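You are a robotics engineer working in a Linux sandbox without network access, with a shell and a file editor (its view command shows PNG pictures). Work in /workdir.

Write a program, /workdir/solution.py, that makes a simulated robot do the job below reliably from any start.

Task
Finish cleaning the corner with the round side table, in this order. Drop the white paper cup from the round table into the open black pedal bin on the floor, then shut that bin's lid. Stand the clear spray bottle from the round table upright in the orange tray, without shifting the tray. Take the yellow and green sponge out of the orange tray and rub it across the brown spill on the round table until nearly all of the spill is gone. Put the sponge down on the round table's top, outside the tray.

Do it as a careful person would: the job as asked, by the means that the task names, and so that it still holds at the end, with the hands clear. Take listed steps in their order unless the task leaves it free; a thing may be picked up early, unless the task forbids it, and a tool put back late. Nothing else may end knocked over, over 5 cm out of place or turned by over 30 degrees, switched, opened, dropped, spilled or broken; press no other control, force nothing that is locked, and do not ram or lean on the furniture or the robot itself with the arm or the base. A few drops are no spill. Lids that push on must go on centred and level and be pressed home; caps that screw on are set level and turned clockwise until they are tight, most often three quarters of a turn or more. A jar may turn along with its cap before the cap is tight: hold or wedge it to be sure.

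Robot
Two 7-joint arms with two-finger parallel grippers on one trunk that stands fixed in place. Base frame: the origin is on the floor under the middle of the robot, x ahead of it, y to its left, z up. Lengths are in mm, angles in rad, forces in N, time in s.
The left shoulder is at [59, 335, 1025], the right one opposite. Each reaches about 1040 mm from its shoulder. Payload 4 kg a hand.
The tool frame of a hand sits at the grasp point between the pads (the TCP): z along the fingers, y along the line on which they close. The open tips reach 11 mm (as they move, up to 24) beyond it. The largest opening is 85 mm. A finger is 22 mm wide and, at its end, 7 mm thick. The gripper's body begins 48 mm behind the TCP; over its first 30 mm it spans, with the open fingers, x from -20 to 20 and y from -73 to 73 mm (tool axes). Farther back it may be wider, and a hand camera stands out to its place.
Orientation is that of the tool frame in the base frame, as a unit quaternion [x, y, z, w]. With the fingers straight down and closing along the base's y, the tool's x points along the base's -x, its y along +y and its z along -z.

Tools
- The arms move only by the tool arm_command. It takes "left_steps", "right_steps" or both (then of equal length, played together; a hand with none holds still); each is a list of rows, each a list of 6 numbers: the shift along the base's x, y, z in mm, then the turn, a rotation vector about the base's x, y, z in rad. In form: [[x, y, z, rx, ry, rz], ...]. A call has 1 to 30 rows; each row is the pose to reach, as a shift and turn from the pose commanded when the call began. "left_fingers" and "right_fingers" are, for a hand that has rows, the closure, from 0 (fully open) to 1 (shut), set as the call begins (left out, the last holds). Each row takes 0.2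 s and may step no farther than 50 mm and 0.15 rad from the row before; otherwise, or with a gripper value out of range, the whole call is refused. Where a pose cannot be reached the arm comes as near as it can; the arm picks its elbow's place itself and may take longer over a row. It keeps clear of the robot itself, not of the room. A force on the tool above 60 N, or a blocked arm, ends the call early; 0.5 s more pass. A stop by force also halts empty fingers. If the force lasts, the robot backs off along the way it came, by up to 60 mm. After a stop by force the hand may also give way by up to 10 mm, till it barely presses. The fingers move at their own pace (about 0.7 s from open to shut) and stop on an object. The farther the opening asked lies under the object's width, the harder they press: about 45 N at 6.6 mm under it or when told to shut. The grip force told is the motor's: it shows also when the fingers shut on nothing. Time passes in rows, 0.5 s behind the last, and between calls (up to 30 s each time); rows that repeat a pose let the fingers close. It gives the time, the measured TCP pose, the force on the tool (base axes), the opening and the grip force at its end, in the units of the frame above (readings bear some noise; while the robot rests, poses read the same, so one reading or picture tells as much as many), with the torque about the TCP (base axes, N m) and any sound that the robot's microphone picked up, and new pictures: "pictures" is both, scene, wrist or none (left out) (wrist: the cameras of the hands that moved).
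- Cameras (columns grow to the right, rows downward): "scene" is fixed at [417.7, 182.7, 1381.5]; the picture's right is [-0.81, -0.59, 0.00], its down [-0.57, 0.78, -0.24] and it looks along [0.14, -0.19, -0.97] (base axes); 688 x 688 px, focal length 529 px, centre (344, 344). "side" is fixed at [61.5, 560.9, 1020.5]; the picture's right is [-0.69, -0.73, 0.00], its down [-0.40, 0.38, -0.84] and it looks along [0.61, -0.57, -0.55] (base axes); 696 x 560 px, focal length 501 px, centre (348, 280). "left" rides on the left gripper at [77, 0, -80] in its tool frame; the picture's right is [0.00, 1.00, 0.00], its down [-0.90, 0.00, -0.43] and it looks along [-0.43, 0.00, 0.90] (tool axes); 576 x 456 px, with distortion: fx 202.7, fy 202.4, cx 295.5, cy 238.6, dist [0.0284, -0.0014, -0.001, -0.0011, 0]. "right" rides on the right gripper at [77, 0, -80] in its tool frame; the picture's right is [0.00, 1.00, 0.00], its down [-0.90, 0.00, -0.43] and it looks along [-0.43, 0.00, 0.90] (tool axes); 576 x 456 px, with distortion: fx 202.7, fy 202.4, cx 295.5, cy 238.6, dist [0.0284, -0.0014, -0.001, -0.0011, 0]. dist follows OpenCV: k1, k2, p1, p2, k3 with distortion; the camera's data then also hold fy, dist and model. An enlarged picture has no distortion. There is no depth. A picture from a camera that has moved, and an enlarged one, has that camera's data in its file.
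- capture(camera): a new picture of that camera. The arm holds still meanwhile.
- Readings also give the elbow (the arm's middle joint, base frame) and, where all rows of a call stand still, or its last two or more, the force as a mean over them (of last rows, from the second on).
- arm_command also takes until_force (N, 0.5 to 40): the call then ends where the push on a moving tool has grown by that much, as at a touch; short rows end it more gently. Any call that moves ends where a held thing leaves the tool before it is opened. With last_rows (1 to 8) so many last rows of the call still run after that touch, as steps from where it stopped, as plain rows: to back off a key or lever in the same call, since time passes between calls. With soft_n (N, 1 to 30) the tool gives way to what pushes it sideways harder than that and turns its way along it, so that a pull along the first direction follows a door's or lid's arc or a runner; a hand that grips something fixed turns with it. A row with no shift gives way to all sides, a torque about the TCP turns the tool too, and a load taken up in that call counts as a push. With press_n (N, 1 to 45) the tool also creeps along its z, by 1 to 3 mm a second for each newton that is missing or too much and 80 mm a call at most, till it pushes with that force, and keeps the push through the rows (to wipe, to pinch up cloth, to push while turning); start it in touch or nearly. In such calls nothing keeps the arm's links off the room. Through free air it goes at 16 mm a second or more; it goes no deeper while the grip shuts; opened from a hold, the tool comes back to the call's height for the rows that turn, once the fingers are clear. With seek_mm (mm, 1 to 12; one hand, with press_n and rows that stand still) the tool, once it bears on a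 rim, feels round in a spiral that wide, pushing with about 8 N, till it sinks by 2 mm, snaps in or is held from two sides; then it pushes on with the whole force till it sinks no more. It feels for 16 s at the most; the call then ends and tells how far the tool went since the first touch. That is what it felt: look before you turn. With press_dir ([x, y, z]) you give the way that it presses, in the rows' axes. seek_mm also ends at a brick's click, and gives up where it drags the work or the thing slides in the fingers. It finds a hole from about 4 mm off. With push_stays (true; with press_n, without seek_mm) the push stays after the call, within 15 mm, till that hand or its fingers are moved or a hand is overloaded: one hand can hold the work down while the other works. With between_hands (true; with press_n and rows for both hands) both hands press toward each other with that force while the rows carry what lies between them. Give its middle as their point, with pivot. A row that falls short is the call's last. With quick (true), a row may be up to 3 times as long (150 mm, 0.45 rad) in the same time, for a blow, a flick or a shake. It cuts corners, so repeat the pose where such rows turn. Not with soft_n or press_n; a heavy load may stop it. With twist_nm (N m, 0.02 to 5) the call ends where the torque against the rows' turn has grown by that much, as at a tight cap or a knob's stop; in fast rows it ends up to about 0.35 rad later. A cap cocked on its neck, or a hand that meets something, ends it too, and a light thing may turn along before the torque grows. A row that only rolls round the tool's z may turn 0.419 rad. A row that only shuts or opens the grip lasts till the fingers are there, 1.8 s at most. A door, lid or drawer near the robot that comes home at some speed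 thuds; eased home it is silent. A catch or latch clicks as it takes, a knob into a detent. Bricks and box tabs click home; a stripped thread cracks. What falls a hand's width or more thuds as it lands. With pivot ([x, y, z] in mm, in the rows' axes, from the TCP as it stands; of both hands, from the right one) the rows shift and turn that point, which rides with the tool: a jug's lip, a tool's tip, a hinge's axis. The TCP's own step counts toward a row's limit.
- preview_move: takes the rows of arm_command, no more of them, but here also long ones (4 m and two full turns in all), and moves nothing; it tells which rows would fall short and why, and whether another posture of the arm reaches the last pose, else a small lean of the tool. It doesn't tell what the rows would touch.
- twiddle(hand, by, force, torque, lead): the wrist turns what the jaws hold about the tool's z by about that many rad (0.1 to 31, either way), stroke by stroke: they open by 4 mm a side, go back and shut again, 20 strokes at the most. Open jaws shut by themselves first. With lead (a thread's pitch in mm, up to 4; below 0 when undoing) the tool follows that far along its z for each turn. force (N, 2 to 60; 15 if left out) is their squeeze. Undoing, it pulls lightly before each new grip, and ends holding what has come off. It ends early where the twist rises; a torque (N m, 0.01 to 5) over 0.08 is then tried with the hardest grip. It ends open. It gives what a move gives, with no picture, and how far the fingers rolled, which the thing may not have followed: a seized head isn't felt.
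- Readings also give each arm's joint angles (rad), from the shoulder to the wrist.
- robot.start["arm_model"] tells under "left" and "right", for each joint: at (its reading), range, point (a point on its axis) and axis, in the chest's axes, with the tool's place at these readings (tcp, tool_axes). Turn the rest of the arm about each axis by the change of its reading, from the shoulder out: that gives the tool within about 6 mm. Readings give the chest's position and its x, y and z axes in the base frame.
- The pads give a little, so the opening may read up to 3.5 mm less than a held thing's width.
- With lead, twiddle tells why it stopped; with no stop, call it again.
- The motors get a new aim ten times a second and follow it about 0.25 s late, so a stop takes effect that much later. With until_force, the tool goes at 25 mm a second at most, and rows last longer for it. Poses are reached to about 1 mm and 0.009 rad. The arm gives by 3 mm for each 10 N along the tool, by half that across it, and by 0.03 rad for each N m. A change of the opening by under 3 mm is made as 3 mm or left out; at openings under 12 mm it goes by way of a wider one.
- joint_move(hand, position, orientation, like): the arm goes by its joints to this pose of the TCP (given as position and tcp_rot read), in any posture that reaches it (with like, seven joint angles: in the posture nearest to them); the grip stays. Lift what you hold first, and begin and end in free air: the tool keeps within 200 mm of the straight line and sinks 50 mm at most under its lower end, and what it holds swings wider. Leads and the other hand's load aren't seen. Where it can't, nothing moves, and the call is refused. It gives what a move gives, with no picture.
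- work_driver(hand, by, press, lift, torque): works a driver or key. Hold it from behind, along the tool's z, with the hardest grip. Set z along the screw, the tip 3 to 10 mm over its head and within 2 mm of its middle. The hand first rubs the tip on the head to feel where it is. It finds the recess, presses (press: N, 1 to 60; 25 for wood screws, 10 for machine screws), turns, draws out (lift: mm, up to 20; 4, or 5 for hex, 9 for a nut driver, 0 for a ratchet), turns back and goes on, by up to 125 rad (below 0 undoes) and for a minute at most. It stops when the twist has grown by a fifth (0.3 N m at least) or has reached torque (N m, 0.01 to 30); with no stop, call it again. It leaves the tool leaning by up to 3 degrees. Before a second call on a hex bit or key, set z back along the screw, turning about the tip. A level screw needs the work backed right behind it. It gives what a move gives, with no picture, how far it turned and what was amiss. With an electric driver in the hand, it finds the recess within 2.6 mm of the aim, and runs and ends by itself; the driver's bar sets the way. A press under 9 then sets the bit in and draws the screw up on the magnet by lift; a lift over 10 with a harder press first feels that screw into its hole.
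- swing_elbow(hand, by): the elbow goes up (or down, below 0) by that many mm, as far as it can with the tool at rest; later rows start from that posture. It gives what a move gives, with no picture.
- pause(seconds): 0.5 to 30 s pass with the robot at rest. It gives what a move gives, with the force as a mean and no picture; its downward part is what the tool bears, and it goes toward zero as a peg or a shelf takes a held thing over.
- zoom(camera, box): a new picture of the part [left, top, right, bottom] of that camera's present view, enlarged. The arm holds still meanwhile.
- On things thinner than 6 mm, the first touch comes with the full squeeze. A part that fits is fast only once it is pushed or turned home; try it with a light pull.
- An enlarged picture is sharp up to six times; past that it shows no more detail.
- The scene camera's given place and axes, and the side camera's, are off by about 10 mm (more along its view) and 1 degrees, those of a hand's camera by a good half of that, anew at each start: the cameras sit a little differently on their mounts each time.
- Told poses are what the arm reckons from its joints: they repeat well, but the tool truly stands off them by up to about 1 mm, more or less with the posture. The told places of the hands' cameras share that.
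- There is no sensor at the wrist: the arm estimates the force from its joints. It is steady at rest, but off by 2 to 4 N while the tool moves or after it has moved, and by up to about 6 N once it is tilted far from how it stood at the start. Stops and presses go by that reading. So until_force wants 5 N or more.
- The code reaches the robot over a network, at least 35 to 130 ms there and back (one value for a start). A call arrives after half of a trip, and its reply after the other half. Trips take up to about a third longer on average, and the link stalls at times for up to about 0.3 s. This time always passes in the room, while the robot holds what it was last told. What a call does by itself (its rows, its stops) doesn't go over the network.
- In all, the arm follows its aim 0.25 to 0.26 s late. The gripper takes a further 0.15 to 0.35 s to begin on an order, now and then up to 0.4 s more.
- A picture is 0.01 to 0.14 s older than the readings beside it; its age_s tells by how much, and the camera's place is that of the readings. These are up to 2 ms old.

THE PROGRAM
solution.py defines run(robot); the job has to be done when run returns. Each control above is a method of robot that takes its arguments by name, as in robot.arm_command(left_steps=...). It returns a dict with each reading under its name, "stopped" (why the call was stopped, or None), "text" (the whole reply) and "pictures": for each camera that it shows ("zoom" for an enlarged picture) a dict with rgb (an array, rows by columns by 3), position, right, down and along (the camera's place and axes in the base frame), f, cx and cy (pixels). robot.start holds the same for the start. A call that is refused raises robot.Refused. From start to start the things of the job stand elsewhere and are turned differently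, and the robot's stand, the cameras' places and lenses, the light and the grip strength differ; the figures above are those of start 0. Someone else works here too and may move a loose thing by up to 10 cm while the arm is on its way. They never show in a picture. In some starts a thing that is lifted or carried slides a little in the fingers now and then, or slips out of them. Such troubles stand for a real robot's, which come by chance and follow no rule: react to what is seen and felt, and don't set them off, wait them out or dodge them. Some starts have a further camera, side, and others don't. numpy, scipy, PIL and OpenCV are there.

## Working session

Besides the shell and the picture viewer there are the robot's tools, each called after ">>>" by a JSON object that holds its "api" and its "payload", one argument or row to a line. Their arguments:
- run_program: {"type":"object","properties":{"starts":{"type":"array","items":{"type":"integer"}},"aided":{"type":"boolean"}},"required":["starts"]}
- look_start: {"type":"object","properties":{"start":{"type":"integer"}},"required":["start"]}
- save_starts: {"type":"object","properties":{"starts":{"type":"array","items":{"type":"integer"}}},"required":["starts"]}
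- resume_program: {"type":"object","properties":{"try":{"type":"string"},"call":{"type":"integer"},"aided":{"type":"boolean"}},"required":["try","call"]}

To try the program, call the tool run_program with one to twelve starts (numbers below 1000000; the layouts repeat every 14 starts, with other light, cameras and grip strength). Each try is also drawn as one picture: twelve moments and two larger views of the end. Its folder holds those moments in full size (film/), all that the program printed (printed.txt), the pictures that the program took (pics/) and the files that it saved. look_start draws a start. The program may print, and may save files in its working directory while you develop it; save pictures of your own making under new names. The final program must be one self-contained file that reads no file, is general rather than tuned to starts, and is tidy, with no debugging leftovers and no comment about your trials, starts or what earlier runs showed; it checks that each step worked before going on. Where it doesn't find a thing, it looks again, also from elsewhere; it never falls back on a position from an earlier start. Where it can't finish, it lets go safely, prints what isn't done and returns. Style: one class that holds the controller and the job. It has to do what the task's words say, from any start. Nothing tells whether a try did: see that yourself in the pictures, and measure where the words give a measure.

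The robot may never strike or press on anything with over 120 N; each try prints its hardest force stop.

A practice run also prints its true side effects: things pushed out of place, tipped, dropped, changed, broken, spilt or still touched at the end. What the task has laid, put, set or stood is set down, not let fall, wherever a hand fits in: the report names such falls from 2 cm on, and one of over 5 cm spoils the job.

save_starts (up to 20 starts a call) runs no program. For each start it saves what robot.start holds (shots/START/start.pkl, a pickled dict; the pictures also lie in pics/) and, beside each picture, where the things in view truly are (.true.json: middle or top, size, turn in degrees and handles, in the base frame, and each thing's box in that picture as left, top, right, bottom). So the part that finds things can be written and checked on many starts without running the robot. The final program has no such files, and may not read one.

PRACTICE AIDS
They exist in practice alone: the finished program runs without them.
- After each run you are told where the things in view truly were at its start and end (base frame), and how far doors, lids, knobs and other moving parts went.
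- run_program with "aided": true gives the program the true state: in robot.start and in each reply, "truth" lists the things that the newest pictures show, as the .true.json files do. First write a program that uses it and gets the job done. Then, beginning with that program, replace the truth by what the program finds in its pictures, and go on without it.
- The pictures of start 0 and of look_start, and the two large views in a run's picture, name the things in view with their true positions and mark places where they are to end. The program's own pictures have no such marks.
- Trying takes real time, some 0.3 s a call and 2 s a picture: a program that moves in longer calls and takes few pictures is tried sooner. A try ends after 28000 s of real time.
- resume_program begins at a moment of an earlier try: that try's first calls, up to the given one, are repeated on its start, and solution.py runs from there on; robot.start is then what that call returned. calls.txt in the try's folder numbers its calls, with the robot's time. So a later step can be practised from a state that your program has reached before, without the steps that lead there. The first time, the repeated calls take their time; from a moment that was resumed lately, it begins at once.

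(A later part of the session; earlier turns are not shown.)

```bash
cd /workdir && cat src/20_match.py src/22_things.py
```

```text
# ---------------------------------------------------------------- matching shapes to pictures

def edge_field(view):
    """Edge strength and direction as doubled-angle vectors, sharp and then ever more spread out."""
    if "edges" not in view["fields"]:
        tone = np.log(view["rgb"] + 12)
        gx, gy = cv2.Scharr(tone, -1, 1, 0) / 32, cv2.Scharr(tone, -1, 0, 1) / 32
        field = cv2.GaussianBlur(np.dstack([(gx * gx - gy * gy).sum(-1), 2 * (gx * gy).sum(-1)]), (0, 0), 0.7)
        size = np.linalg.norm(field, axis=-1, keepdims=True)
        floor = 0.0008 + 4 * np.median(size[view["free"] > 0])
        field *= view["free"][..., None] / (size + floor)
        levels = [field] + [cv2.GaussianBlur(field, (0, 0), blur) * gain for blur, gain in ((2, 1.3), (4, 2), (8, 3))]
        view["fields"]["edges"] = np.hstack(levels)
    return view["fields"]["edges"]


def edge_match(view, lines, spread):
    """How well each row of lines, given as (rows, lines, points, 3), lies on edges; spread is the slack in mm."""
    pixels = project(view, lines)
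    middles, spans = (pixels[:, :, 1:] + pixels[:, :, :-1]) / 2, np.diff(pixels, axis=2)
    depth = np.maximum((lines[:, :1, :1] - view["origin"]) @ view["axes"][:, 2], 30)
    level = np.clip(np.round(np.log2(view["f"] * spread / depth)), 0, 3)
    usable = sample(view["free"], middles)
    middles[..., 0] += level * view["free"].shape[1]
    field = sample(edge_field(view), middles)
    dx, dy = spans[..., 0], spans[..., 1]
    match = (field[..., 0] * (dy * dy - dx * dx) - 2 * field[..., 1] * dx * dy) / (dx * dx + dy * dy + 1e-6)
    return (usable * np.minimum(match, 1)).mean(axis=(1, 2)) / (0.25 + 0.75 * usable.mean(axis=(1, 2)))


def square_to(axes):
    """Two unit vectors square to each axis and to each other."""
    first = np.cross(axes, [0.31, 0.83, 0.05])
    first /= np.linalg.norm(first, axis=-1, keepdims=True)
    return first, np.cross(axes, first)


def ring(feet, axes, height, radius, count=32):
    """For each foot and axis, one closed line round the axis."""
    first, second = square_to(axes)
    a = np.linspace(0, 2 * np.pi, count + 1)[:, None]
    spokes = np.cos(a) * first[..., None, :] + np.sin(a) * second[..., None, :]
    return ((feet + height * axes)[:, None] + radius * spokes)[:, None]


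def disc_outline(view, middles, normals, back, front, count):
    """The line that bounds a thick disc in the view; back and front are (height, radius) of its two rims."""
    low, high = (ring(middles, normals, *rim, count) for rim in (back, front))
    rim_in_sight = ((low - middles[:, None, None]) * (view["origin"] - low)).sum(axis=-1, keepdims=True) > 0
    front_in_sight = ((view["origin"] - middles) * normals).sum(axis=-1) > 0
    return np.where(rim_in_sight == front_in_sight[:, None, None, None], low, high)


def facing(view, feet, axes):
    """The camera's height along each axis, its distance from it, and the directions to it and aside."""
    offset = view["origin"] - feet
    height = (offset * axes).sum(axis=-1, keepdims=True)
    distance = np.linalg.norm(offset - height * axes, axis=-1, keepdims=True) + 1e-6
    toward = (offset - height * axes) / distance
    return height, distance, toward, np.cross(axes, toward)


def flanks(view, feet, axes, low, high, count):
    """The two lines that bound a cone in the view; low and high are (height, radius)."""
    height, distance, toward, aside = facing(view, feet, axes)
    cosine = np.clip((low[1] + (height - low[0]) * (high[1] - low[1]) / (high[0] - low[0])) / distance, -1, 1)
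    spokes = np.stack([cosine * toward + side * np.sqrt(1 - cosine ** 2) * aside for side in (-1, 1)], axis=1)
    heights, radii = np.linspace(low, high, count + 1).T[..., None]
    return feet[:, None, None] + heights * axes[..., None, None, :] + radii * spokes[:, :, None]


def near_arc(view, feet, axes, height, radius, count):
    """The part of a ring that faces the camera."""
    _, _, toward, aside = facing(view, feet, axes)
    a = np.linspace(-1.2, 1.2, count + 1)[:, None]
    return ((feet + height * axes)[:, None] + radius * (np.cos(a) * toward[:, None] + np.sin(a) * aside[:, None]))[:, None]


def share(view, points, colour):
    """For each row of points, the part of those in sight that have a colour."""
    pixels = project(view, points).reshape(len(points), -1, 2)
    usable = sample(view["free"], pixels)
    return (colour(*np.moveaxis(sample(view["rgb"], pixels) + 4, -1, 0)) * usable).sum(axis=1) / (usable.sum(axis=1) + 0.3)


def grid(*ranges):
    return np.stack(np.meshgrid(*ranges, indexing="ij"), axis=-1).reshape(-1, len(ranges)).astype(float)


def spots(centre, radius, step):
    """Grid points within a circle, as (x, y)."""
    offsets = grid(*[np.arange(-radius, radius + 1, step)] * 2)
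    return centre[:2] + offsets[np.linalg.norm(offsets, axis=1) <= radius]


def level_map(half, step):
    """The points of a level square round the origin, and the shape of the picture that they make."""
    steps = np.arange(-half, half, step)
    return grid(steps, steps, [0]), (len(steps), len(steps))


def best_match(score, guesses, steps):
    """The (score, parameters) of the best guess, after the most promising few are refined on ever finer grids."""
    steps = np.array(steps, float)
    values = np.concatenate([score(part, 0.6 * steps[0]) for part in np.array_split(guesses, len(guesses) // 2000 + 1)])
    seeds = []
    for _ in range(12):
        seeds.append(guesses[np.argmax(values)])
        values[(abs(guesses - seeds[-1]) < 2.5 * steps).all(axis=1)] = -np.inf
    offsets = grid(*[(0, -1, 1)] * len(steps)) * steps
    for scale in (0.6, 0.45, 0.3, 0.2, 0.15, 0.1, 0.06):
        trials = np.array(seeds)[:, None] + scale * offsets
        values = score(trials.reshape(-1, len(steps)), 0.6 * scale * steps[0]).reshape(len(seeds), -1)
        seeds = trials[np.arange(len(seeds)), values.argmax(axis=1)]
    return values.max(), seeds[values.max(axis=1).argmax()]


def is_tan(red, green, blue):
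    return (red > 1.05 * green) & (red < 1.7 * green) & (blue < 0.85 * green)


def is_brown(red, green, blue):
    return (red > 1.25 * green) & (red > 1.5 * blue) & (red < 3 * green)


def is_pale(red, green, blue):
    return (green > 55) & (abs(red - green) < 0.2 * green) & (abs(blue - green) < 0.16 * green)


def is_black(red, green, blue):
    return np.maximum(red, green) < 30


def table_match(view, places, spread):
    """The top's brown border."""
    tops = np.c_[places, np.full(len(places), TABLE_HEIGHT)]
    edges = sum(edge_match(view, ring(tops, UP, 0, radius, 64), spread) for radius in (INLAY_RADIUS, TABLE_RADIUS))
    return (edges + share(view, ring(tops, UP, 0, (INLAY_RADIUS + TABLE_RADIUS) / 2, 64), is_brown)) / 3


def desk_match(view, lines, spread, table):
    """The desk top's front edge; lines are rows of (distance from the table's middle, direction)."""
    away = heading(lines[:, 1])
    middles = np.r_[table[:2], DESK_HEIGHT] + lines[:, :1] * away
    points = middles[:, None] + np.linspace(-280, 280, 29)[:, None] * np.cross(UP, away)[:, None]
    return edge_match(view, points[:, None], spread)


def mouth_match(view, places, spread):
    """The bin's black, round top."""
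    mouths = np.c_[places, np.full(len(places), BIN_HEIGHT)]
    inside = np.concatenate([ring(mouths, UP, 0, radius, 12) for radius in (60, 115)], axis=1)
    return 0.6 * edge_match(view, ring(mouths, UP, 0, BIN_RADIUS - 4, 48), spread) + 0.4 * share(view, inside, is_black)


def lid_match(view, bins, spread):
    """The raised black lid; bins are rows of (x, y, direction of the hinge, lid angle)."""
    hinges, along, normals = lid_frame(np.c_[bins[:, :2], np.full(len(bins), BIN_HEIGHT)], bins[:, 2], bins[:, 3:])
    middles = hinges + HINGE_OUT * along
    inside = np.concatenate([ring(middles, normals, 8, radius, 12) for radius in (60, 115)], axis=1)
    border = disc_outline(view, middles, normals, (1.5, BIN_RADIUS), (14.5, BIN_RADIUS - 3.3), 48)
    return 0.6 * edge_match(view, border, spread) + 0.4 * share(view, inside, is_black)


def bin_match(view, bins, spread):
    return (mouth_match(view, bins[:, :2], spread) + lid_match(view, bins, spread)) / 2


def cup_match(view, feet, axes, spread):
    """The round rim and the tan inside."""
    rim = edge_match(view, ring(feet, axes, CUP_HEIGHT - 1, CUP_RADIUS - 1), spread)
    return 0.7 * rim + 0.3 * share(view, ring(feet, axes, CUP_HEIGHT - 1, CUP_RADIUS - 7, 16), is_tan)


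def fallen_cup_match(view, feet, axes, spread):
    """The tapering flanks and both ends."""
    ends = (0, CUP_RADIUS - 10), (CUP_HEIGHT - 1, CUP_RADIUS - 1)
    rings = sum(edge_match(view, ring(feet, axes, *end, 12), spread) for end in ends)
    return 0.4 * edge_match(view, flanks(view, feet, axes, *ends, 4), spread) + 0.3 * rings


def bottle_match(view, feet, axes, spread):
    """The flanks, the collar, the pale head, the foot and the liquid's level or, if it isn't upright, the shoulders."""
    radius = BOTTLE_RADIUS
    parts = [(0.28, flanks(view, feet, axes, (4, radius), (108, radius), 12)),
             (0.1, flanks(view, feet, axes, (131, 15), (147, 15), 3)),
             (0.08, near_arc(view, feet, axes, 131, 15, 8)), (0.08, near_arc(view, feet, axes, 147, 14.5, 8))]
    if axes is UP:
        parts += [(0.14, near_arc(view, feet, axes, 1, radius - 1, 8)), (0.12, ring(feet, axes, 87, radius - 1.5, 16))]
    else:
        parts += [(0.14, ring(feet, axes, 1, radius - 1, 12)), (0.12, flanks(view, feet, axes, (110, 21), (130, 12.5), 2))]
    edges = sum(weight * edge_match(view, lines, spread) for weight, lines in parts)
    running_on = edge_match(view, flanks(view, feet, axes, (-70, radius), (-25, radius), 4), spread)
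    head = feet[:, None] + np.arange(135.0, 175, 6)[:, None] * axes[..., None, :]
    return edges - 0.1 * np.maximum(running_on, 0) + 0.2 * share(view, head, is_pale)


def together(match, views, *known):
    """A score that is the mean of a match over several views."""
    return lambda guesses, spread: np.mean([match(view, guesses, spread, *known) for view in views], axis=0)


def fit_rod(views, match, length, middles, directions):
    """The score and the (foot, axis) of a round thing in any attitude, searched from these middles and directions."""
    def unpack(rods):
        axes = rods[:, 3:] / np.linalg.norm(rods[:, 3:], axis=1, keepdims=True)
        return rods[:, :3] - length / 2 * axes, axes

    guesses = np.c_[np.repeat(middles, len(directions), axis=0), np.tile(directions, (len(middles), 1))]
    score, rod = best_match(lambda rods, spread: np.mean([match(view, *unpack(rods), spread) for view in views], axis=0),
                            guesses, [9] * 3 + [20 / length] * 3)
    return score, tuple(part[0] for part in unpack(rod[None]))
```

```bash
cd /workdir && cat src/30_arm.py
```

```text
class CornerCleaner:
    """Drives the two arms, keeps track of what stands where, and does the job."""

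    def __init__(self, robot):
        self.robot = robot
        self.state = robot.start
        self.table = None       # middle of its top
        self.desk = None        # (a point on its front edge, direction away from us)
        self.bin = None         # (middle of its mouth, direction of the hinge, lid angle)
        self.tray = None        # (middle of its foot, yaw)
        self.cup = None         # (middle of its foot, axis)
        self.bottle = None      # (middle of its foot, axis)
        self.sponge = None      # (middle, yaw)
        self.spill = None       # points of the table's top that it covered at first
        self.remains = None     # those that it still covers
        self.views = []         # those that show a toppled thing
        self.mounts = {}        # camera: the shift and turn that put its told pose right
        self.load = {"left": None, "right": None}       # spheres in the tool frame
        self.taken_at = {}      # hand: the pose in which it took its load
        self.arms = {}
        for hand, model in robot.start["arm_model"].items():
            joints = np.array(model["point"]) + robot.start["chest position"]
            tcp = np.array(model["tcp"]) + robot.start["chest position"]
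            links = np.diff([joints[1], joints[3], joints[5], tcp], axis=0)
            self.arms[hand] = (joints[1], *np.linalg.norm(links, axis=1))

    # ------------------------------------------------------------ arm control

    def pose(self, hand):
        return (np.array(self.state[hand + "_position"]),
                Rotation.from_quat(self.state[hand + "_tcp_rot"]).as_matrix())

    def opening(self, hand):
        return self.state[hand + "_grip_width"]

    def body(self, hand):
        """The hand and its load as spheres in the tool frame."""
        spheres = hand_spheres(self.opening(hand))
        return spheres if self.load[hand] is None else np.vstack([spheres, self.load[hand]])

    def radial(self, hand, point):
        """The direction from the shoulder to a point."""
        return bearing(point - self.arms[hand][0])

    def command(self, hand, rows, **options):
        self.state = self.robot.arm_command(**{hand + "_steps": rows}, **options)
        return self.state["stopped"] is None

    def follow(self, hand, poses, step=35.0, **options):
        """Go through the poses in straight lines; False if the arm stopped or fell short."""
        samples = sample_path([self.pose(hand)] + list(poses), step)
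        for first in range(0, len(samples), 30):
            if not self.command(hand, rows_from(self.pose(hand), samples[first:first + 30]), **options):
                return False
        return np.linalg.norm(self.pose(hand)[0] - samples[-1][0]) < 12

    def grip(self, hand, opening):
        if abs(self.opening(hand) - opening) > 2:
            self.command(hand, [[0.0] * 6], **{hand + "_fingers": float(1 - opening / OPEN)})

    def previews(self, hand, poses):
        rows = rows_from(self.pose(hand), sample_path([self.pose(hand)] + list(poses), 150.0, 0.4))
        return "fall short" not in self.robot.preview_move(**{hand + "_steps": rows[:30]})["text"]

    @staticmethod
    def rest_pose(hand):
        return np.array([370.0, 400.0 if hand == "left" else -400.0, 840.0]), hand_axes(0, 0)

    def take_rest_posture(self, hand):
        position, axes = self.rest_pose(hand)
        self.state = self.robot.joint_move(hand=hand, position=position.tolist(), like=REST_JOINTS,
                                           orientation=Rotation.from_matrix(axes).as_quat().tolist())

    def wake(self, hand):
        """Draw the hand back from wherever it starts and bring its camera to the far side."""
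        position, axes = self.pose(hand)
        rest = self.rest_pose(hand)[0]
        self.follow(hand, [(np.r_[position[:2], max(position[2], rest[2])], axes), (rest, axes)])
        self.take_rest_posture(hand)
        self.grip(hand, OPEN)
        return np.linalg.norm(self.pose(hand)[0] - rest) < 30

    def rest(self, hand):
        """Park the hand out of the overhead camera's way and undo the drift of its joints."""
        rest = self.rest_pose(hand)
        if np.linalg.norm(self.pose(hand)[0] - rest[0]) > 15:
            self.travel(hand, rest) or self.travel(hand, (rest[0], self.pose(hand)[1]))
        drift = np.abs(np.array(self.state[hand + "_joint angles"]) - REST_JOINTS).max()
        if drift > 0.7 and self.pose(hand)[0][2] > rest[0][2] - 20:
            self.take_rest_posture(hand)

    # ------------------------------------------------------------ room to move

    def lid_frame(self, angle):
        return lid_frame(*self.bin[:2], angle)

    def obstacles(self, points):
        """Signed distance from the points to each thing that is known and not in a hand."""
        gaps = {}
        if self.table is not None:
            gaps["table"] = cylinder_gap(points, self.table, UP, TABLE_RADIUS, -80, 0)
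        if self.tray is not None:
            height = points[..., 2] - self.tray[0][2]
            inset = -oblong_gap(points, *self.tray, TRAY_HALF, 20)
            wall = np.clip(23 - 0.22 * height, 13, 23)
            gaps["tray"] = corner_gap(np.maximum(-inset, inset - wall), height - TRAY_HEIGHT)
        if self.desk is not None:
            edge, away = self.desk
            depth, above = (points - edge) @ away, points[..., 2] - edge[2]
            beside_table = TABLE_RADIUS + 15 - np.linalg.norm((points - self.table)[..., :2], axis=-1)
            gaps["desk"] = np.minimum.reduce([corner_gap(-depth, np.maximum(above, -28 - above)),
                                              corner_gap(20 - depth, np.maximum(above, -84 - above)),
                                              corner_gap(20 - depth, above, beside_table),
                                              corner_gap(160 - depth, above)])
        if self.bin is not None:
            mouth, az, angle = self.bin
            hinge, along, normal = self.lid_frame(angle)
            gaps["bin"] = cylinder_gap(points, mouth, UP, BIN_RADIUS, -BIN_HEIGHT, 5)
            gaps["lid"] = cylinder_gap(points, hinge + HINGE_OUT * along, normal, BIN_RADIUS + 2, 0, 28)
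            gaps["behind the bin"] = 115 - (points - hinge) @ heading(az)
        if self.cup is not None:
            gaps["cup"] = cylinder_gap(points, *self.cup, CUP_RADIUS, 0, CUP_HEIGHT)
        if self.bottle is not None:
            gaps["bottle"] = cylinder_gap(points, *self.bottle, BOTTLE_RADIUS, 0, 125)
            gaps["trigger"] = cylinder_gap(points, *self.bottle, 36, 121, BOTTLE_HEIGHT)
        if self.sponge is not None:
            gaps["sponge"] = corner_gap(oblong_gap(points, *self.sponge, SPONGE_HALF, 8),
                                        points[..., 2] - self.sponge[0][2] - SPONGE_HALF[2])
        return gaps

    def strain(self, hand, positions, axes):
        """0 where the arm reaches with ease, elbow up; 1 and more at the ends of its joints."""
        shoulder, upper, fore, tool = self.arms[hand]
        wrist = positions - tool * axes[..., 2]
        span = np.linalg.norm(wrist - shoulder, axis=-1, keepdims=True)
        line = (wrist - shoulder) / span
        lift = UP - line * line[..., 2:]
        lift /= np.linalg.norm(lift, axis=-1, keepdims=True)
        part = (span ** 2 + upper ** 2 - fore ** 2) / (2 * span)
        elbow = shoulder + part * line + np.sqrt(np.maximum(upper ** 2 - part ** 2, 0)) * lift
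        bend = np.arccos(np.clip(((wrist - elbow) * axes[..., 2]).sum(-1) / fore, -1, 1))
        span = span[..., 0]
        worst = np.maximum.reduce([(REACH[0] - span) / 20, (span - REACH[1]) / 12, (bend - 2.0) / 0.25])
        return np.maximum(worst + 1, 0) ** 2

    def clearances(self, poses, spheres):
        """For each obstacle, the gap to the spheres of the tool frame at each pose."""
        positions, axes = stacked(poses)
        points = positions[:, None] + spheres[:, :3] @ axes.transpose(0, 2, 1)
        return {name: (gap - spheres[:, 3]).min(axis=1) for name, gap in self.obstacles(points).items()}

    def crowding(self, hand, poses, spheres, wanted=None, usual=25.0):
        """A cost for each pose: 0 with the wanted room all round, inf if it touches or is out of reach."""
        strain = self.strain(hand, *stacked(poses))
        cost = np.where(strain < 1.5, 0.3 * strain, np.inf)
        for name, gap in self.clearances(poses, spheres).items():
            room = (wanted or {}).get(name, usual)
            if room is not None:
                cost += np.where(gap < 2.0, np.inf, (np.maximum(room - gap, 0) / room) ** 2)
        return cost

    def load_centre(self, hand):
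        return self.load[hand][:, :3].mean(axis=0)

    def over_floor(self, hand, positions, axes):
        """For each pose, from 0 to 1, how surely a load that slipped out would land on the floor."""
        if self.load[hand] is None:
            return np.zeros(len(positions))
        places = (positions + axes @ self.load_centre(hand))[:, :2]
        off_table = np.linalg.norm(places - self.table[:2], axis=1) - TABLE_RADIUS
        off_bin = np.linalg.norm(places - self.bin[0][:2], axis=1) - BIN_RADIUS
        return np.clip(1 + np.minimum(off_table, off_bin) / 50, 0, 1)

    def ways(self, hand, start, goal):
        """Straight and roundabout ways between two poses, short and safe ones first."""
        ways = [[goal]]
        for rise, draw in itertools.product((0, 20, 45, 70, 100, 140, 200), (0, -60, 50, 110, 180)):
            first, last = (p + rise * UP - draw * heading(self.radial(hand, p)) for p, _ in (start, goal))
            level = max(first[2], last[2])
            routes = [(first, goal[0]), (start[0], last), (first, last),
                      (np.r_[first[:2], level], np.r_[last[:2], level])]
            turns = [(start[1], goal[1]), (start[1], start[1]), (goal[1], goal[1])]
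            ways += [[(p, a), (q, b), goal] for (p, q), (a, b) in itertools.product(routes, turns)]

        def effort(way):
            positions, axes = stacked([start] + sample_path([start] + way, 40.0, 0.15))
            wrists = positions - 150 * axes[..., 2]
            steps = np.linalg.norm(np.diff([positions, wrists], axis=1), axis=-1).mean(axis=0)
            return steps @ (1 + 2 * self.over_floor(hand, positions, axes)[1:]) + 150 * self.strain(hand, positions, axes).max()

        return sorted(ways, key=effort)

    def way_out(self, hand, pose, spheres):
        """Short steps from a pose in a tight place, each toward where there is more room."""
        steps, path = 10 * grid(*[(0, 1, -1)] * 3), [pose]
        while len(path) < 20:
            best = np.argmin(self.crowding(hand, [shifted(path[-1], step) for step in steps], spheres, usual=45.0))
            if best == 0:
                break
            path.append(shifted(path[-1], steps[best]))
        return path

    def clear_ways(self, hand, goal):
        """Ways to a pose that keep hand and load off the room, the narrow ones last."""
        start, spheres = self.pose(hand), self.body(hand)
        ends = self.clearances([start, goal], spheres)

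        def shortfall(way):
            samples = sample_path([start] + way, 15.0, 0.08)
            from_start, from_goal = (np.linalg.norm(stacked(samples)[0] - p, axis=1) for p, _ in (start, goal))
            worst = 0.0
            for name, gap in self.clearances(samples, spheres).items():
                room = np.minimum(ends[name][0] + 0.15 * from_start, ends[name][1] + 0.15 * from_goal)
                worst = max(worst, np.max((np.minimum(room, 22.0) - gap) / np.clip(room, 8.0, 22.0)))
            return worst

        narrow = []
        for winding in (False, True):
            out, back = (self.way_out(hand, pose, spheres) if winding else [pose] for pose in (start, goal))
            for middle in self.ways(hand, out[-1], back[-1]):
                way = out[1:] + middle + back[-2::-1]
                lack = shortfall(way)
                if lack <= 0.25:
                    yield way
                elif lack <= 0.7:
                    narrow.append((lack, way))
        yield from (way for _, way in sorted(narrow, key=lambda pair: pair[0]))

    def travel(self, hand, goal, step=35.0):
        """Go to a pose by the first clear way that the arm can take."""
        for way in itertools.islice(self.clear_ways(hand, goal), 24):
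            if self.previews(hand, way):
                return self.follow(hand, way, step)
        return False

    # ------------------------------------------------------------ picking up and setting down

    def holds(self, hand):
        return self.state[hand + "_grasp_force"] > 0.9

    def still_holds(self, hand):
        """A thing that slides in the fingers eases the grip for a moment, so feel twice."""
        if not self.holds(hand):
            self.state = self.robot.pause(seconds=1.0)
        if not self.holds(hand):
            self.load[hand] = None
        return self.load[hand] is not None

    def rated(self, hand, grasps, costs, wanted, retreat, opening=OPEN):
        """The grasps and their costs, raised where there is little room on the way in."""
        spheres = hand_spheres(opening)
        total = np.array(costs, float) + self.crowding(hand, grasps, spheres, wanted)
        for distance in (25, 55, 90, 130):
            total += self.crowding(hand, [retreat(g, distance) for g in grasps], spheres, wanted) / 3
        return grasps, total

    def grasps_across(self, hand, thing, heights):
        """Grasps from above on a toppled thing, and costs; the best lean back from its top, so that it can be stood up."""
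        foot, axis = thing
        grasps, costs = [], []
        for height, flip, tilt in itertools.product(heights, (0, 180), range(-15, 61, 5)):
            az = bearing(axis) + flip
            off = wrap(az - self.radial(hand, foot))
            grasps.append((foot + height * axis + 8 * UP, hand_axes(az, tilt)))
            cost = (off / 120) ** 2 + ((tilt + 10) / 50) ** 2 + ((height - heights[0]) / 40) ** 2 + (tilt > 0) + flip / 90
            costs.append(cost if abs(off) < 105 else np.inf)
        return grasps, costs

    def close_in(self, hand, find, plan, retreat, opening=OPEN):
        """Bring the open hand round a thing, looking again at each stage and starting over if it moved."""
        stages = (130, 70, 35, 0)
        self.grip(hand, opening)
        reached, choice = 0, None
        for _ in range(12):
            grasps, costs = plan(hand)
            if np.isinf(costs.min()):
                break
            if choice is None or costs[choice] > costs.min() + 0.5:
                choice = int(np.argmin(costs))
            if reached:
                off, turned = pose_gap(self.pose(hand), retreat(grasps[choice], stages[reached - 1]))
                if off > (25, 18, 12, 8)[reached - 1] or turned > 20:
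                    self.back_off(hand, retreat, 70 - stages[reached - 1])
                    reached, choice = 0, int(np.argmin(costs))
            if reached == len(stages):
                return True
            aim = retreat(grasps[choice], stages[reached])
            arrived = self.follow(hand, [aim], 14.0, until_force=12) if reached else self.travel(hand, aim)
            reached += 1
            if not (arrived and (find(hand) or reached > 2)):       # close up, the hand may hide or shade it
                break
        if reached:
            self.back_off(hand, retreat, 90 - stages[reached - 1])
        return False

    def back_off(self, hand, retreat, distance):
        if distance > 0:
            self.follow(hand, [retreat(self.pose(hand), distance)], 20.0)

    def pick_up(self, hand, openings, spheres):
        """Shut the fingers on a thing in steps, lifting a little after each."""
        self.taken_at[hand] = self.pose(hand)
        self.load[hand] = into_hand(spheres, self.pose(hand))
        lift = 12 + max(-self.clearances([self.pose(hand)], self.load[hand])["tray"][0], 0)
        for opening in openings:
            self.grip(hand, opening)
            self.follow(hand, [shifted(self.pose(hand), lift / len(openings) * UP)], 8.0)
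        return self.still_holds(hand)

    def carry(self, hand, goal):
        for _ in range(8):
            arrived = self.travel(hand, goal, 22.0)
            if not self.still_holds(hand):
                return False
            if arrived:
                return True
        return False

    def lower(self, hand, depth, force=5.0):
        """Go down until hand or load bears on something; False if it met nothing."""
        bottom = shifted(self.pose(hand), -depth * UP)
        for _ in range(3):
            if self.follow(hand, [bottom], 8.0, until_force=force):
                return False
            if "force" in (self.state["stopped"] or ""):
                break
        return True

    def let_go(self, hand, retreat):
        self.grip(hand, OPEN)
        self.load[hand] = None
        self.back_off(hand, retreat, 90)

    def withdraw(self, hand, retreat):
        """Put back what the hand may still hold, open it and park it."""
        if self.load[hand] is not None:
            self.carry(hand, shifted(self.taken_at[hand], 12 * UP))
            self.lower(hand, max(self.pose(hand)[0][2] - self.taken_at[hand][0][2], 0) + 8)
        if self.opening(hand) < OPEN - 5:
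            self.let_go(hand, retreat)
        self.rest(hand)
        return True
```

```bash
cd /workdir && cat src/35_find.py
```

```text
    # ------------------------------------------------------------ looking

    def picture(self, hand, around):
        """A hand camera's picture, or else the overhead one's, enlarged round a point if one is given."""
        if hand or around is None:
            return self.robot.capture(camera=hand or "scene")["pictures"][hand or "scene"]
        whole = make_view(self.robot.start["pictures"]["scene"], "scene")
        half = 330 * whole["f"] / ((around - whole["origin"]) @ whole["axes"][:, 2])
        size = np.array(whole["free"].shape[::-1])
        middle = np.clip(project(whole, around + 40 * UP), 0, size)
        box = np.clip([middle - half, middle + half], 0, size).astype(int).ravel().tolist()
        return self.robot.zoom(camera="scene", box=box)["pictures"]["zoom"]

    def look(self, hand=None, around=None):
        """A new view, with the hands and what they hold masked out."""
        camera = hand or "scene"
        view = remounted(make_view(self.picture(hand, around), camera), self.mounts[camera])
        for arm in self.arms:
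            (position, axes), spheres = self.pose(arm), self.body(arm)
            blank_out(view, np.c_[position + spheres[:, :3] @ axes.T, spheres[:, 3] + 2])
        return view

    def lookouts(self, hand, target):
        """Two poses from which a hand's camera looks down on a point."""
        sides = np.array([-25, 25] if hand == "left" else [25, -25])
        return [(target - 300 * heading(az) + 310 * UP, hand_axes(az, 32)) for az in self.radial(hand, target) + sides]

    def views_round(self, target):
        """Views of a point from overhead and from the lookouts of the free hands."""
        views = [self.look(around=target)]
        for hand in self.arms:
            if self.load[hand] is None:
                views += [self.look(hand) for pose in self.lookouts(hand, target) if self.travel(hand, pose)]
                self.rest(hand)
        return views

    def seek(self, find, target=None):
        """Look for a thing from overhead and, failing that, from the free hands in several places."""
        if find():
            return True
        for hand in self.arms:
            if self.load[hand] is None:
                poses = self.lookouts(hand, self.table if target is None else target)
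                found = any(self.travel(hand, pose) and find(hand) for pose in poses)
                self.rest(hand)
                if found:
                    return True
        return find()

    # ------------------------------------------------------------ the furniture

    def find_table(self, hand=None):
        """A first estimate of the tray and of the table round it."""
        view = self.look(hand)
        tray = fit_block(view, tray_outline(view), TABLE_HEIGHT, TRAY_HALF, TRAY_SLICES)
        if tray is None:
            return False
        score, place = best_match(together(table_match, [view]), spots(tray[0], 230, 12), (12, 12))
        if score > 0.25:
            self.tray, self.table = tray, np.r_[place, TABLE_HEIGHT]
        return score > 0.25

    def calibrate(self, views):
        """Fit table, tray and camera mounts so that all views agree; False if they don't."""
        sights = []
        for view in views:
            place = best_match(together(table_match, [view]), spots(self.table, 60, 12), (12, 12))[1]
            sights.append((view, tray_outline(view)[::3], inlay_outline(view, np.r_[place, TABLE_HEIGHT])[::2]))
        errors = np.array(list(MOUNT_ERRORS.values()))

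        def unpack(x):
            return (np.r_[x[:2], TABLE_HEIGHT], (np.r_[x[2:4], TABLE_HEIGHT], x[4]),
                    dict(zip(MOUNT_ERRORS, x[5:].reshape(errors.shape) * errors)))

        def misfits(x):
            table, tray, mounts = unpack(x)
            parts = []
            for told, tray_pixels, inlay_pixels in sights:
                view = remounted(told, mounts[told["camera"]])
                parts += [block_misfit(view, tray_pixels, *tray, TRAY_HALF, TRAY_SLICES),
                          np.linalg.norm(on_level(view, inlay_pixels, TABLE_HEIGHT) - table, axis=1) - INLAY_RADIUS]
            return np.concatenate(parts)

        def residuals(x):
            mm = misfits(x)
            return np.r_[np.sign(mm) * np.sqrt(np.log1p(mm ** 2 / 4.5)), x[5:]]

        first = np.r_[self.table[:2], self.tray[0][:2], self.tray[1], np.zeros(errors.size)]
        fit = least_squares(residuals, first, x_scale=np.r_[[10] * 4, 2, np.ones(errors.size)])
        self.table, self.tray, self.mounts = unpack(fit.x)
        return np.mean(abs(misfits(fit.x)) < 4) > 0.85

    def survey(self):
        """Look at the table from overhead and from both hands; find the furniture and the cameras' mounts."""
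        self.mounts = {camera: np.zeros(6) for camera in MOUNT_ERRORS}
        self.desk = self.bin = self.cup = self.bottle = self.sponge = None
        if not self.seek(self.find_table, np.array([REACH[1], 0.0, TABLE_HEIGHT])):
            return False
        views = self.views_round(self.table) + [self.look()]
        if not self.calibrate(views):
            return False
        views = [remounted(view, self.mounts[view["camera"]]) for view in views]
        lines = grid(np.arange(-200, 400, 8), np.arange(-100, 101, 2))
        score, (distance, az) = best_match(together(desk_match, views, self.table), lines, (8, 2))
        if score > 0.3:
            self.desk = (np.r_[self.table[:2], DESK_HEIGHT] + distance * heading(az), heading(az))
        if not (self.place_bin(views[1:]) or self.seek(self.find_bin, self.table / 2 + 260 * UP)):
            return False
        self.cup, self.bottle, self.sponge = (next(filter(None, map(locate, views)), None)
                                              for locate in (self.cup_in, self.bottle_in, self.sponge_in))
        return True

    def place_bin(self, views):
        """Find the bin and its lid; a lid that was up and is no longer there counts as shut."""
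        known = self.bin is not None
        guesses = spots(self.bin[0], 140, 14) if known else spots(self.table, 900, 14)
        score, (x, y) = best_match(together(mouth_match, views), guesses, (14, 14))
        if score < 0.62:
            return False
        directions = self.bin[1] + np.arange(-24, 25, 4) if known else np.arange(0, 360, 4)
        guesses = grid([x], [y], directions, np.arange(82, 111, 4))
        found = best_match(together(bin_match, views), guesses, (10, 10, 4, 4))[1]
        if together(lid_match, views)(found[None], 1.0)[0] > 0.62:
            self.bin = (np.r_[found[:2], BIN_HEIGHT], found[2], found[3])
        elif known and views[0]["camera"] == "scene":
            self.bin = (self.bin[0], self.bin[1], 0.0)
        else:
            return False
        return True

    def find_bin(self, hand=None):
        return self.place_bin([self.look(hand)])

    def place_tray(self, view):
        """Whether the view shows the tray; its place is fitted anew if it has moved."""
        pixels = tray_outline(view)
        misfit = block_misfit(view, pixels, *self.tray, TRAY_HALF, TRAY_SLICES)
        if np.sum(abs(misfit) < 6) > 20 and np.mean(misfit > 6) < 0.1:
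            return True
        found = fit_block(view, pixels, TABLE_HEIGHT, TRAY_HALF, TRAY_SLICES)
        self.tray = found or self.tray
        return found is not None

    def find_tray(self, hand=None):
        return self.place_tray(self.look(hand, self.table))

    # ------------------------------------------------------------ the loose things

    def support(self, places):
        """The points of the table's top, or of the tray's floor, at these places."""
        return np.c_[places, TABLE_HEIGHT + TRAY_FLOOR * (oblong_gap(places, *self.tray, TRAY_HALF) < 0)]

    def standing(self, view, match, last, least):
        """The (foot, axis) of an upright thing anywhere on the table, with a bias to where it last was."""
        def score(places, spread):
            stayed = last is not None and last[1] is UP and np.linalg.norm(places - last[0][:2], axis=1) < 15
            return match(view, self.support(places), UP, spread) + 0.13 * stayed

        value, place = best_match(score, spots(self.table, TABLE_RADIUS, 6), (6, 6))
        return (self.support(place[None])[0], UP) if value > least else None

    def cup_in(self, view):
        return self.standing(view, cup_match, self.cup, 0.82)

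    def bottle_in(self, view):
        return self.standing(view, bottle_match, self.bottle, 0.65)

    def sponge_in(self, view):
        middle = TABLE_HEIGHT + TRAY_FLOOR / 2 + SPONGE_HALF[2]
        found = fit_block(view, sponge_outline(view), middle, SPONGE_HALF[:2], SPONGE_SLICES)
        return found and (self.support(found[0][None, :2])[0] + SPONGE_HALF[2] * UP, found[1])

    def find_loose(self, wanted, hand):
        """Look for one loose thing, and note on the way if another known one has been moved."""
        view = self.look(hand, self.table)
        self.place_tray(view)
        seen = False
        for name, locate in (("cup", self.cup_in), ("bottle", self.bottle_in), ("sponge", self.sponge_in)):
            last = getattr(self, name)
            found = locate(view) if name == wanted or last is not None else None
            if found is not None and (name == wanted or np.linalg.norm(found[0] - last[0]) > 25):
                setattr(self, name, found)
                seen |= name == wanted
        return seen

    def find_cup(self, hand=None):
        return self.find_loose("cup", hand)

    def find_bottle(self, hand=None):
        return self.find_loose("bottle", hand)

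    def find_sponge(self, hand=None):
        return self.find_loose("sponge", hand)

    def fallen(self, hand, match, radius, length, last):
        """Fit a toppled thing to new views from all round or, near where it was, with one more from a hand."""
        if hand:
            self.views, places = self.views + [self.look(hand)], spots(last[0] + length / 2 * last[1], 18, 9)
        else:
            self.views, places = self.views_round(self.table), spots(self.table, TABLE_RADIUS, 9)
        return fit_rod(self.views, match, length, self.support(places) + (radius + 4) * UP, heading(np.arange(0, 360, 10)))

    def find_fallen_cup(self, hand=None):
        score, cup = self.fallen(hand, fallen_cup_match, CUP_RADIUS - 8, CUP_HEIGHT, self.cup)
        self.cup = cup if score > 0.5 else self.cup
        return score > 0.5

    def find_fallen_bottle(self, hand=None):
        score, bottle = self.fallen(hand, bottle_match, BOTTLE_RADIUS, BOTTLE_HEIGHT, self.bottle)
        self.bottle = bottle if score > 0.5 else self.bottle
        return score > 0.5

    def find_held_bottle(self, hand):
        """Measure anew how the bottle sits in the fingers."""
        self.load[hand] = np.zeros((0, 4))      # it must not be masked out of the views
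        views = [self.look(hand)] + self.views_round(self.table)
        middles = self.pose(hand)[0] + grid(range(-27, 28, 9), range(-27, 28, 9), range(-45, 10, 9))
        _, bottle = fit_rod(views, bottle_match, BOTTLE_HEIGHT, middles, UP + grid(range(-6, 7), range(-6, 7), [0]) / 8)
        self.load[hand] = into_hand(bottle_spheres(*bottle), self.pose(hand))

    def cup_in_bin(self, hand=None):
        """Whether a patch of paper shows through the bin's mouth."""
        view = self.look(hand, self.bin[0])
        offsets, shape = level_map(105, 3)
        pixels, radii = project(view, self.bin[0] + offsets), np.linalg.norm(offsets, axis=1)
        red, green, blue = sample(view["rgb"], pixels).T + 4
        paper = ((radii < 96) & (red > 70)) | ((radii < 104) & is_tan(red, green, blue) & (red > 18))
        return without_specks((paper & (sample(view["free"], pixels) > 0.9)).reshape(shape), 4).sum() > 50

    def find_spill(self, hand=None):
        """Note where the spill lies; what of it was left before and can't be seen now stays noted."""
        view = self.look(hand, self.table)
        offsets, shape = level_map(INLAY_RADIUS, 2.5)
        pixels = project(view, self.table + offsets)
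        red, green, blue = sample(view["rgb"], pixels).T + 2
        seen = (np.linalg.norm(offsets, axis=1) < INLAY_RADIUS - 4) & (sample(view["free"], pixels) > 0.9)
        seen &= (red > 0.85 * green) & (red < 1.4 * green) & (green > 15)
        if seen.sum() < 2000:
            return False
        yellow = np.log(green / blue)
        stained = without_specks((seen & (yellow > np.percentile(yellow[seen], 30) + 0.21)).reshape(shape), 3)
        if self.spill is None:
            count, labels, stats, _ = cv2.connectedComponentsWithStats(stained.astype(np.uint8))
            if count < 2 or stats[1:, cv2.CC_STAT_AREA].max() < 300:
                return False
            stained = labels == 1 + np.argmax(stats[1:, cv2.CC_STAT_AREA])
            self.spill = self.remains = self.table + offsets[stained.ravel()]
        else:
            points = self.table + offsets
            near = KDTree(self.spill).query(points, distance_upper_bound=15)[0] < 15
            was_left = KDTree(self.remains).query(points, distance_upper_bound=1)[0] < 1
            self.remains = points[(stained.ravel() & near) | (was_left & ~seen)]
        return True
```

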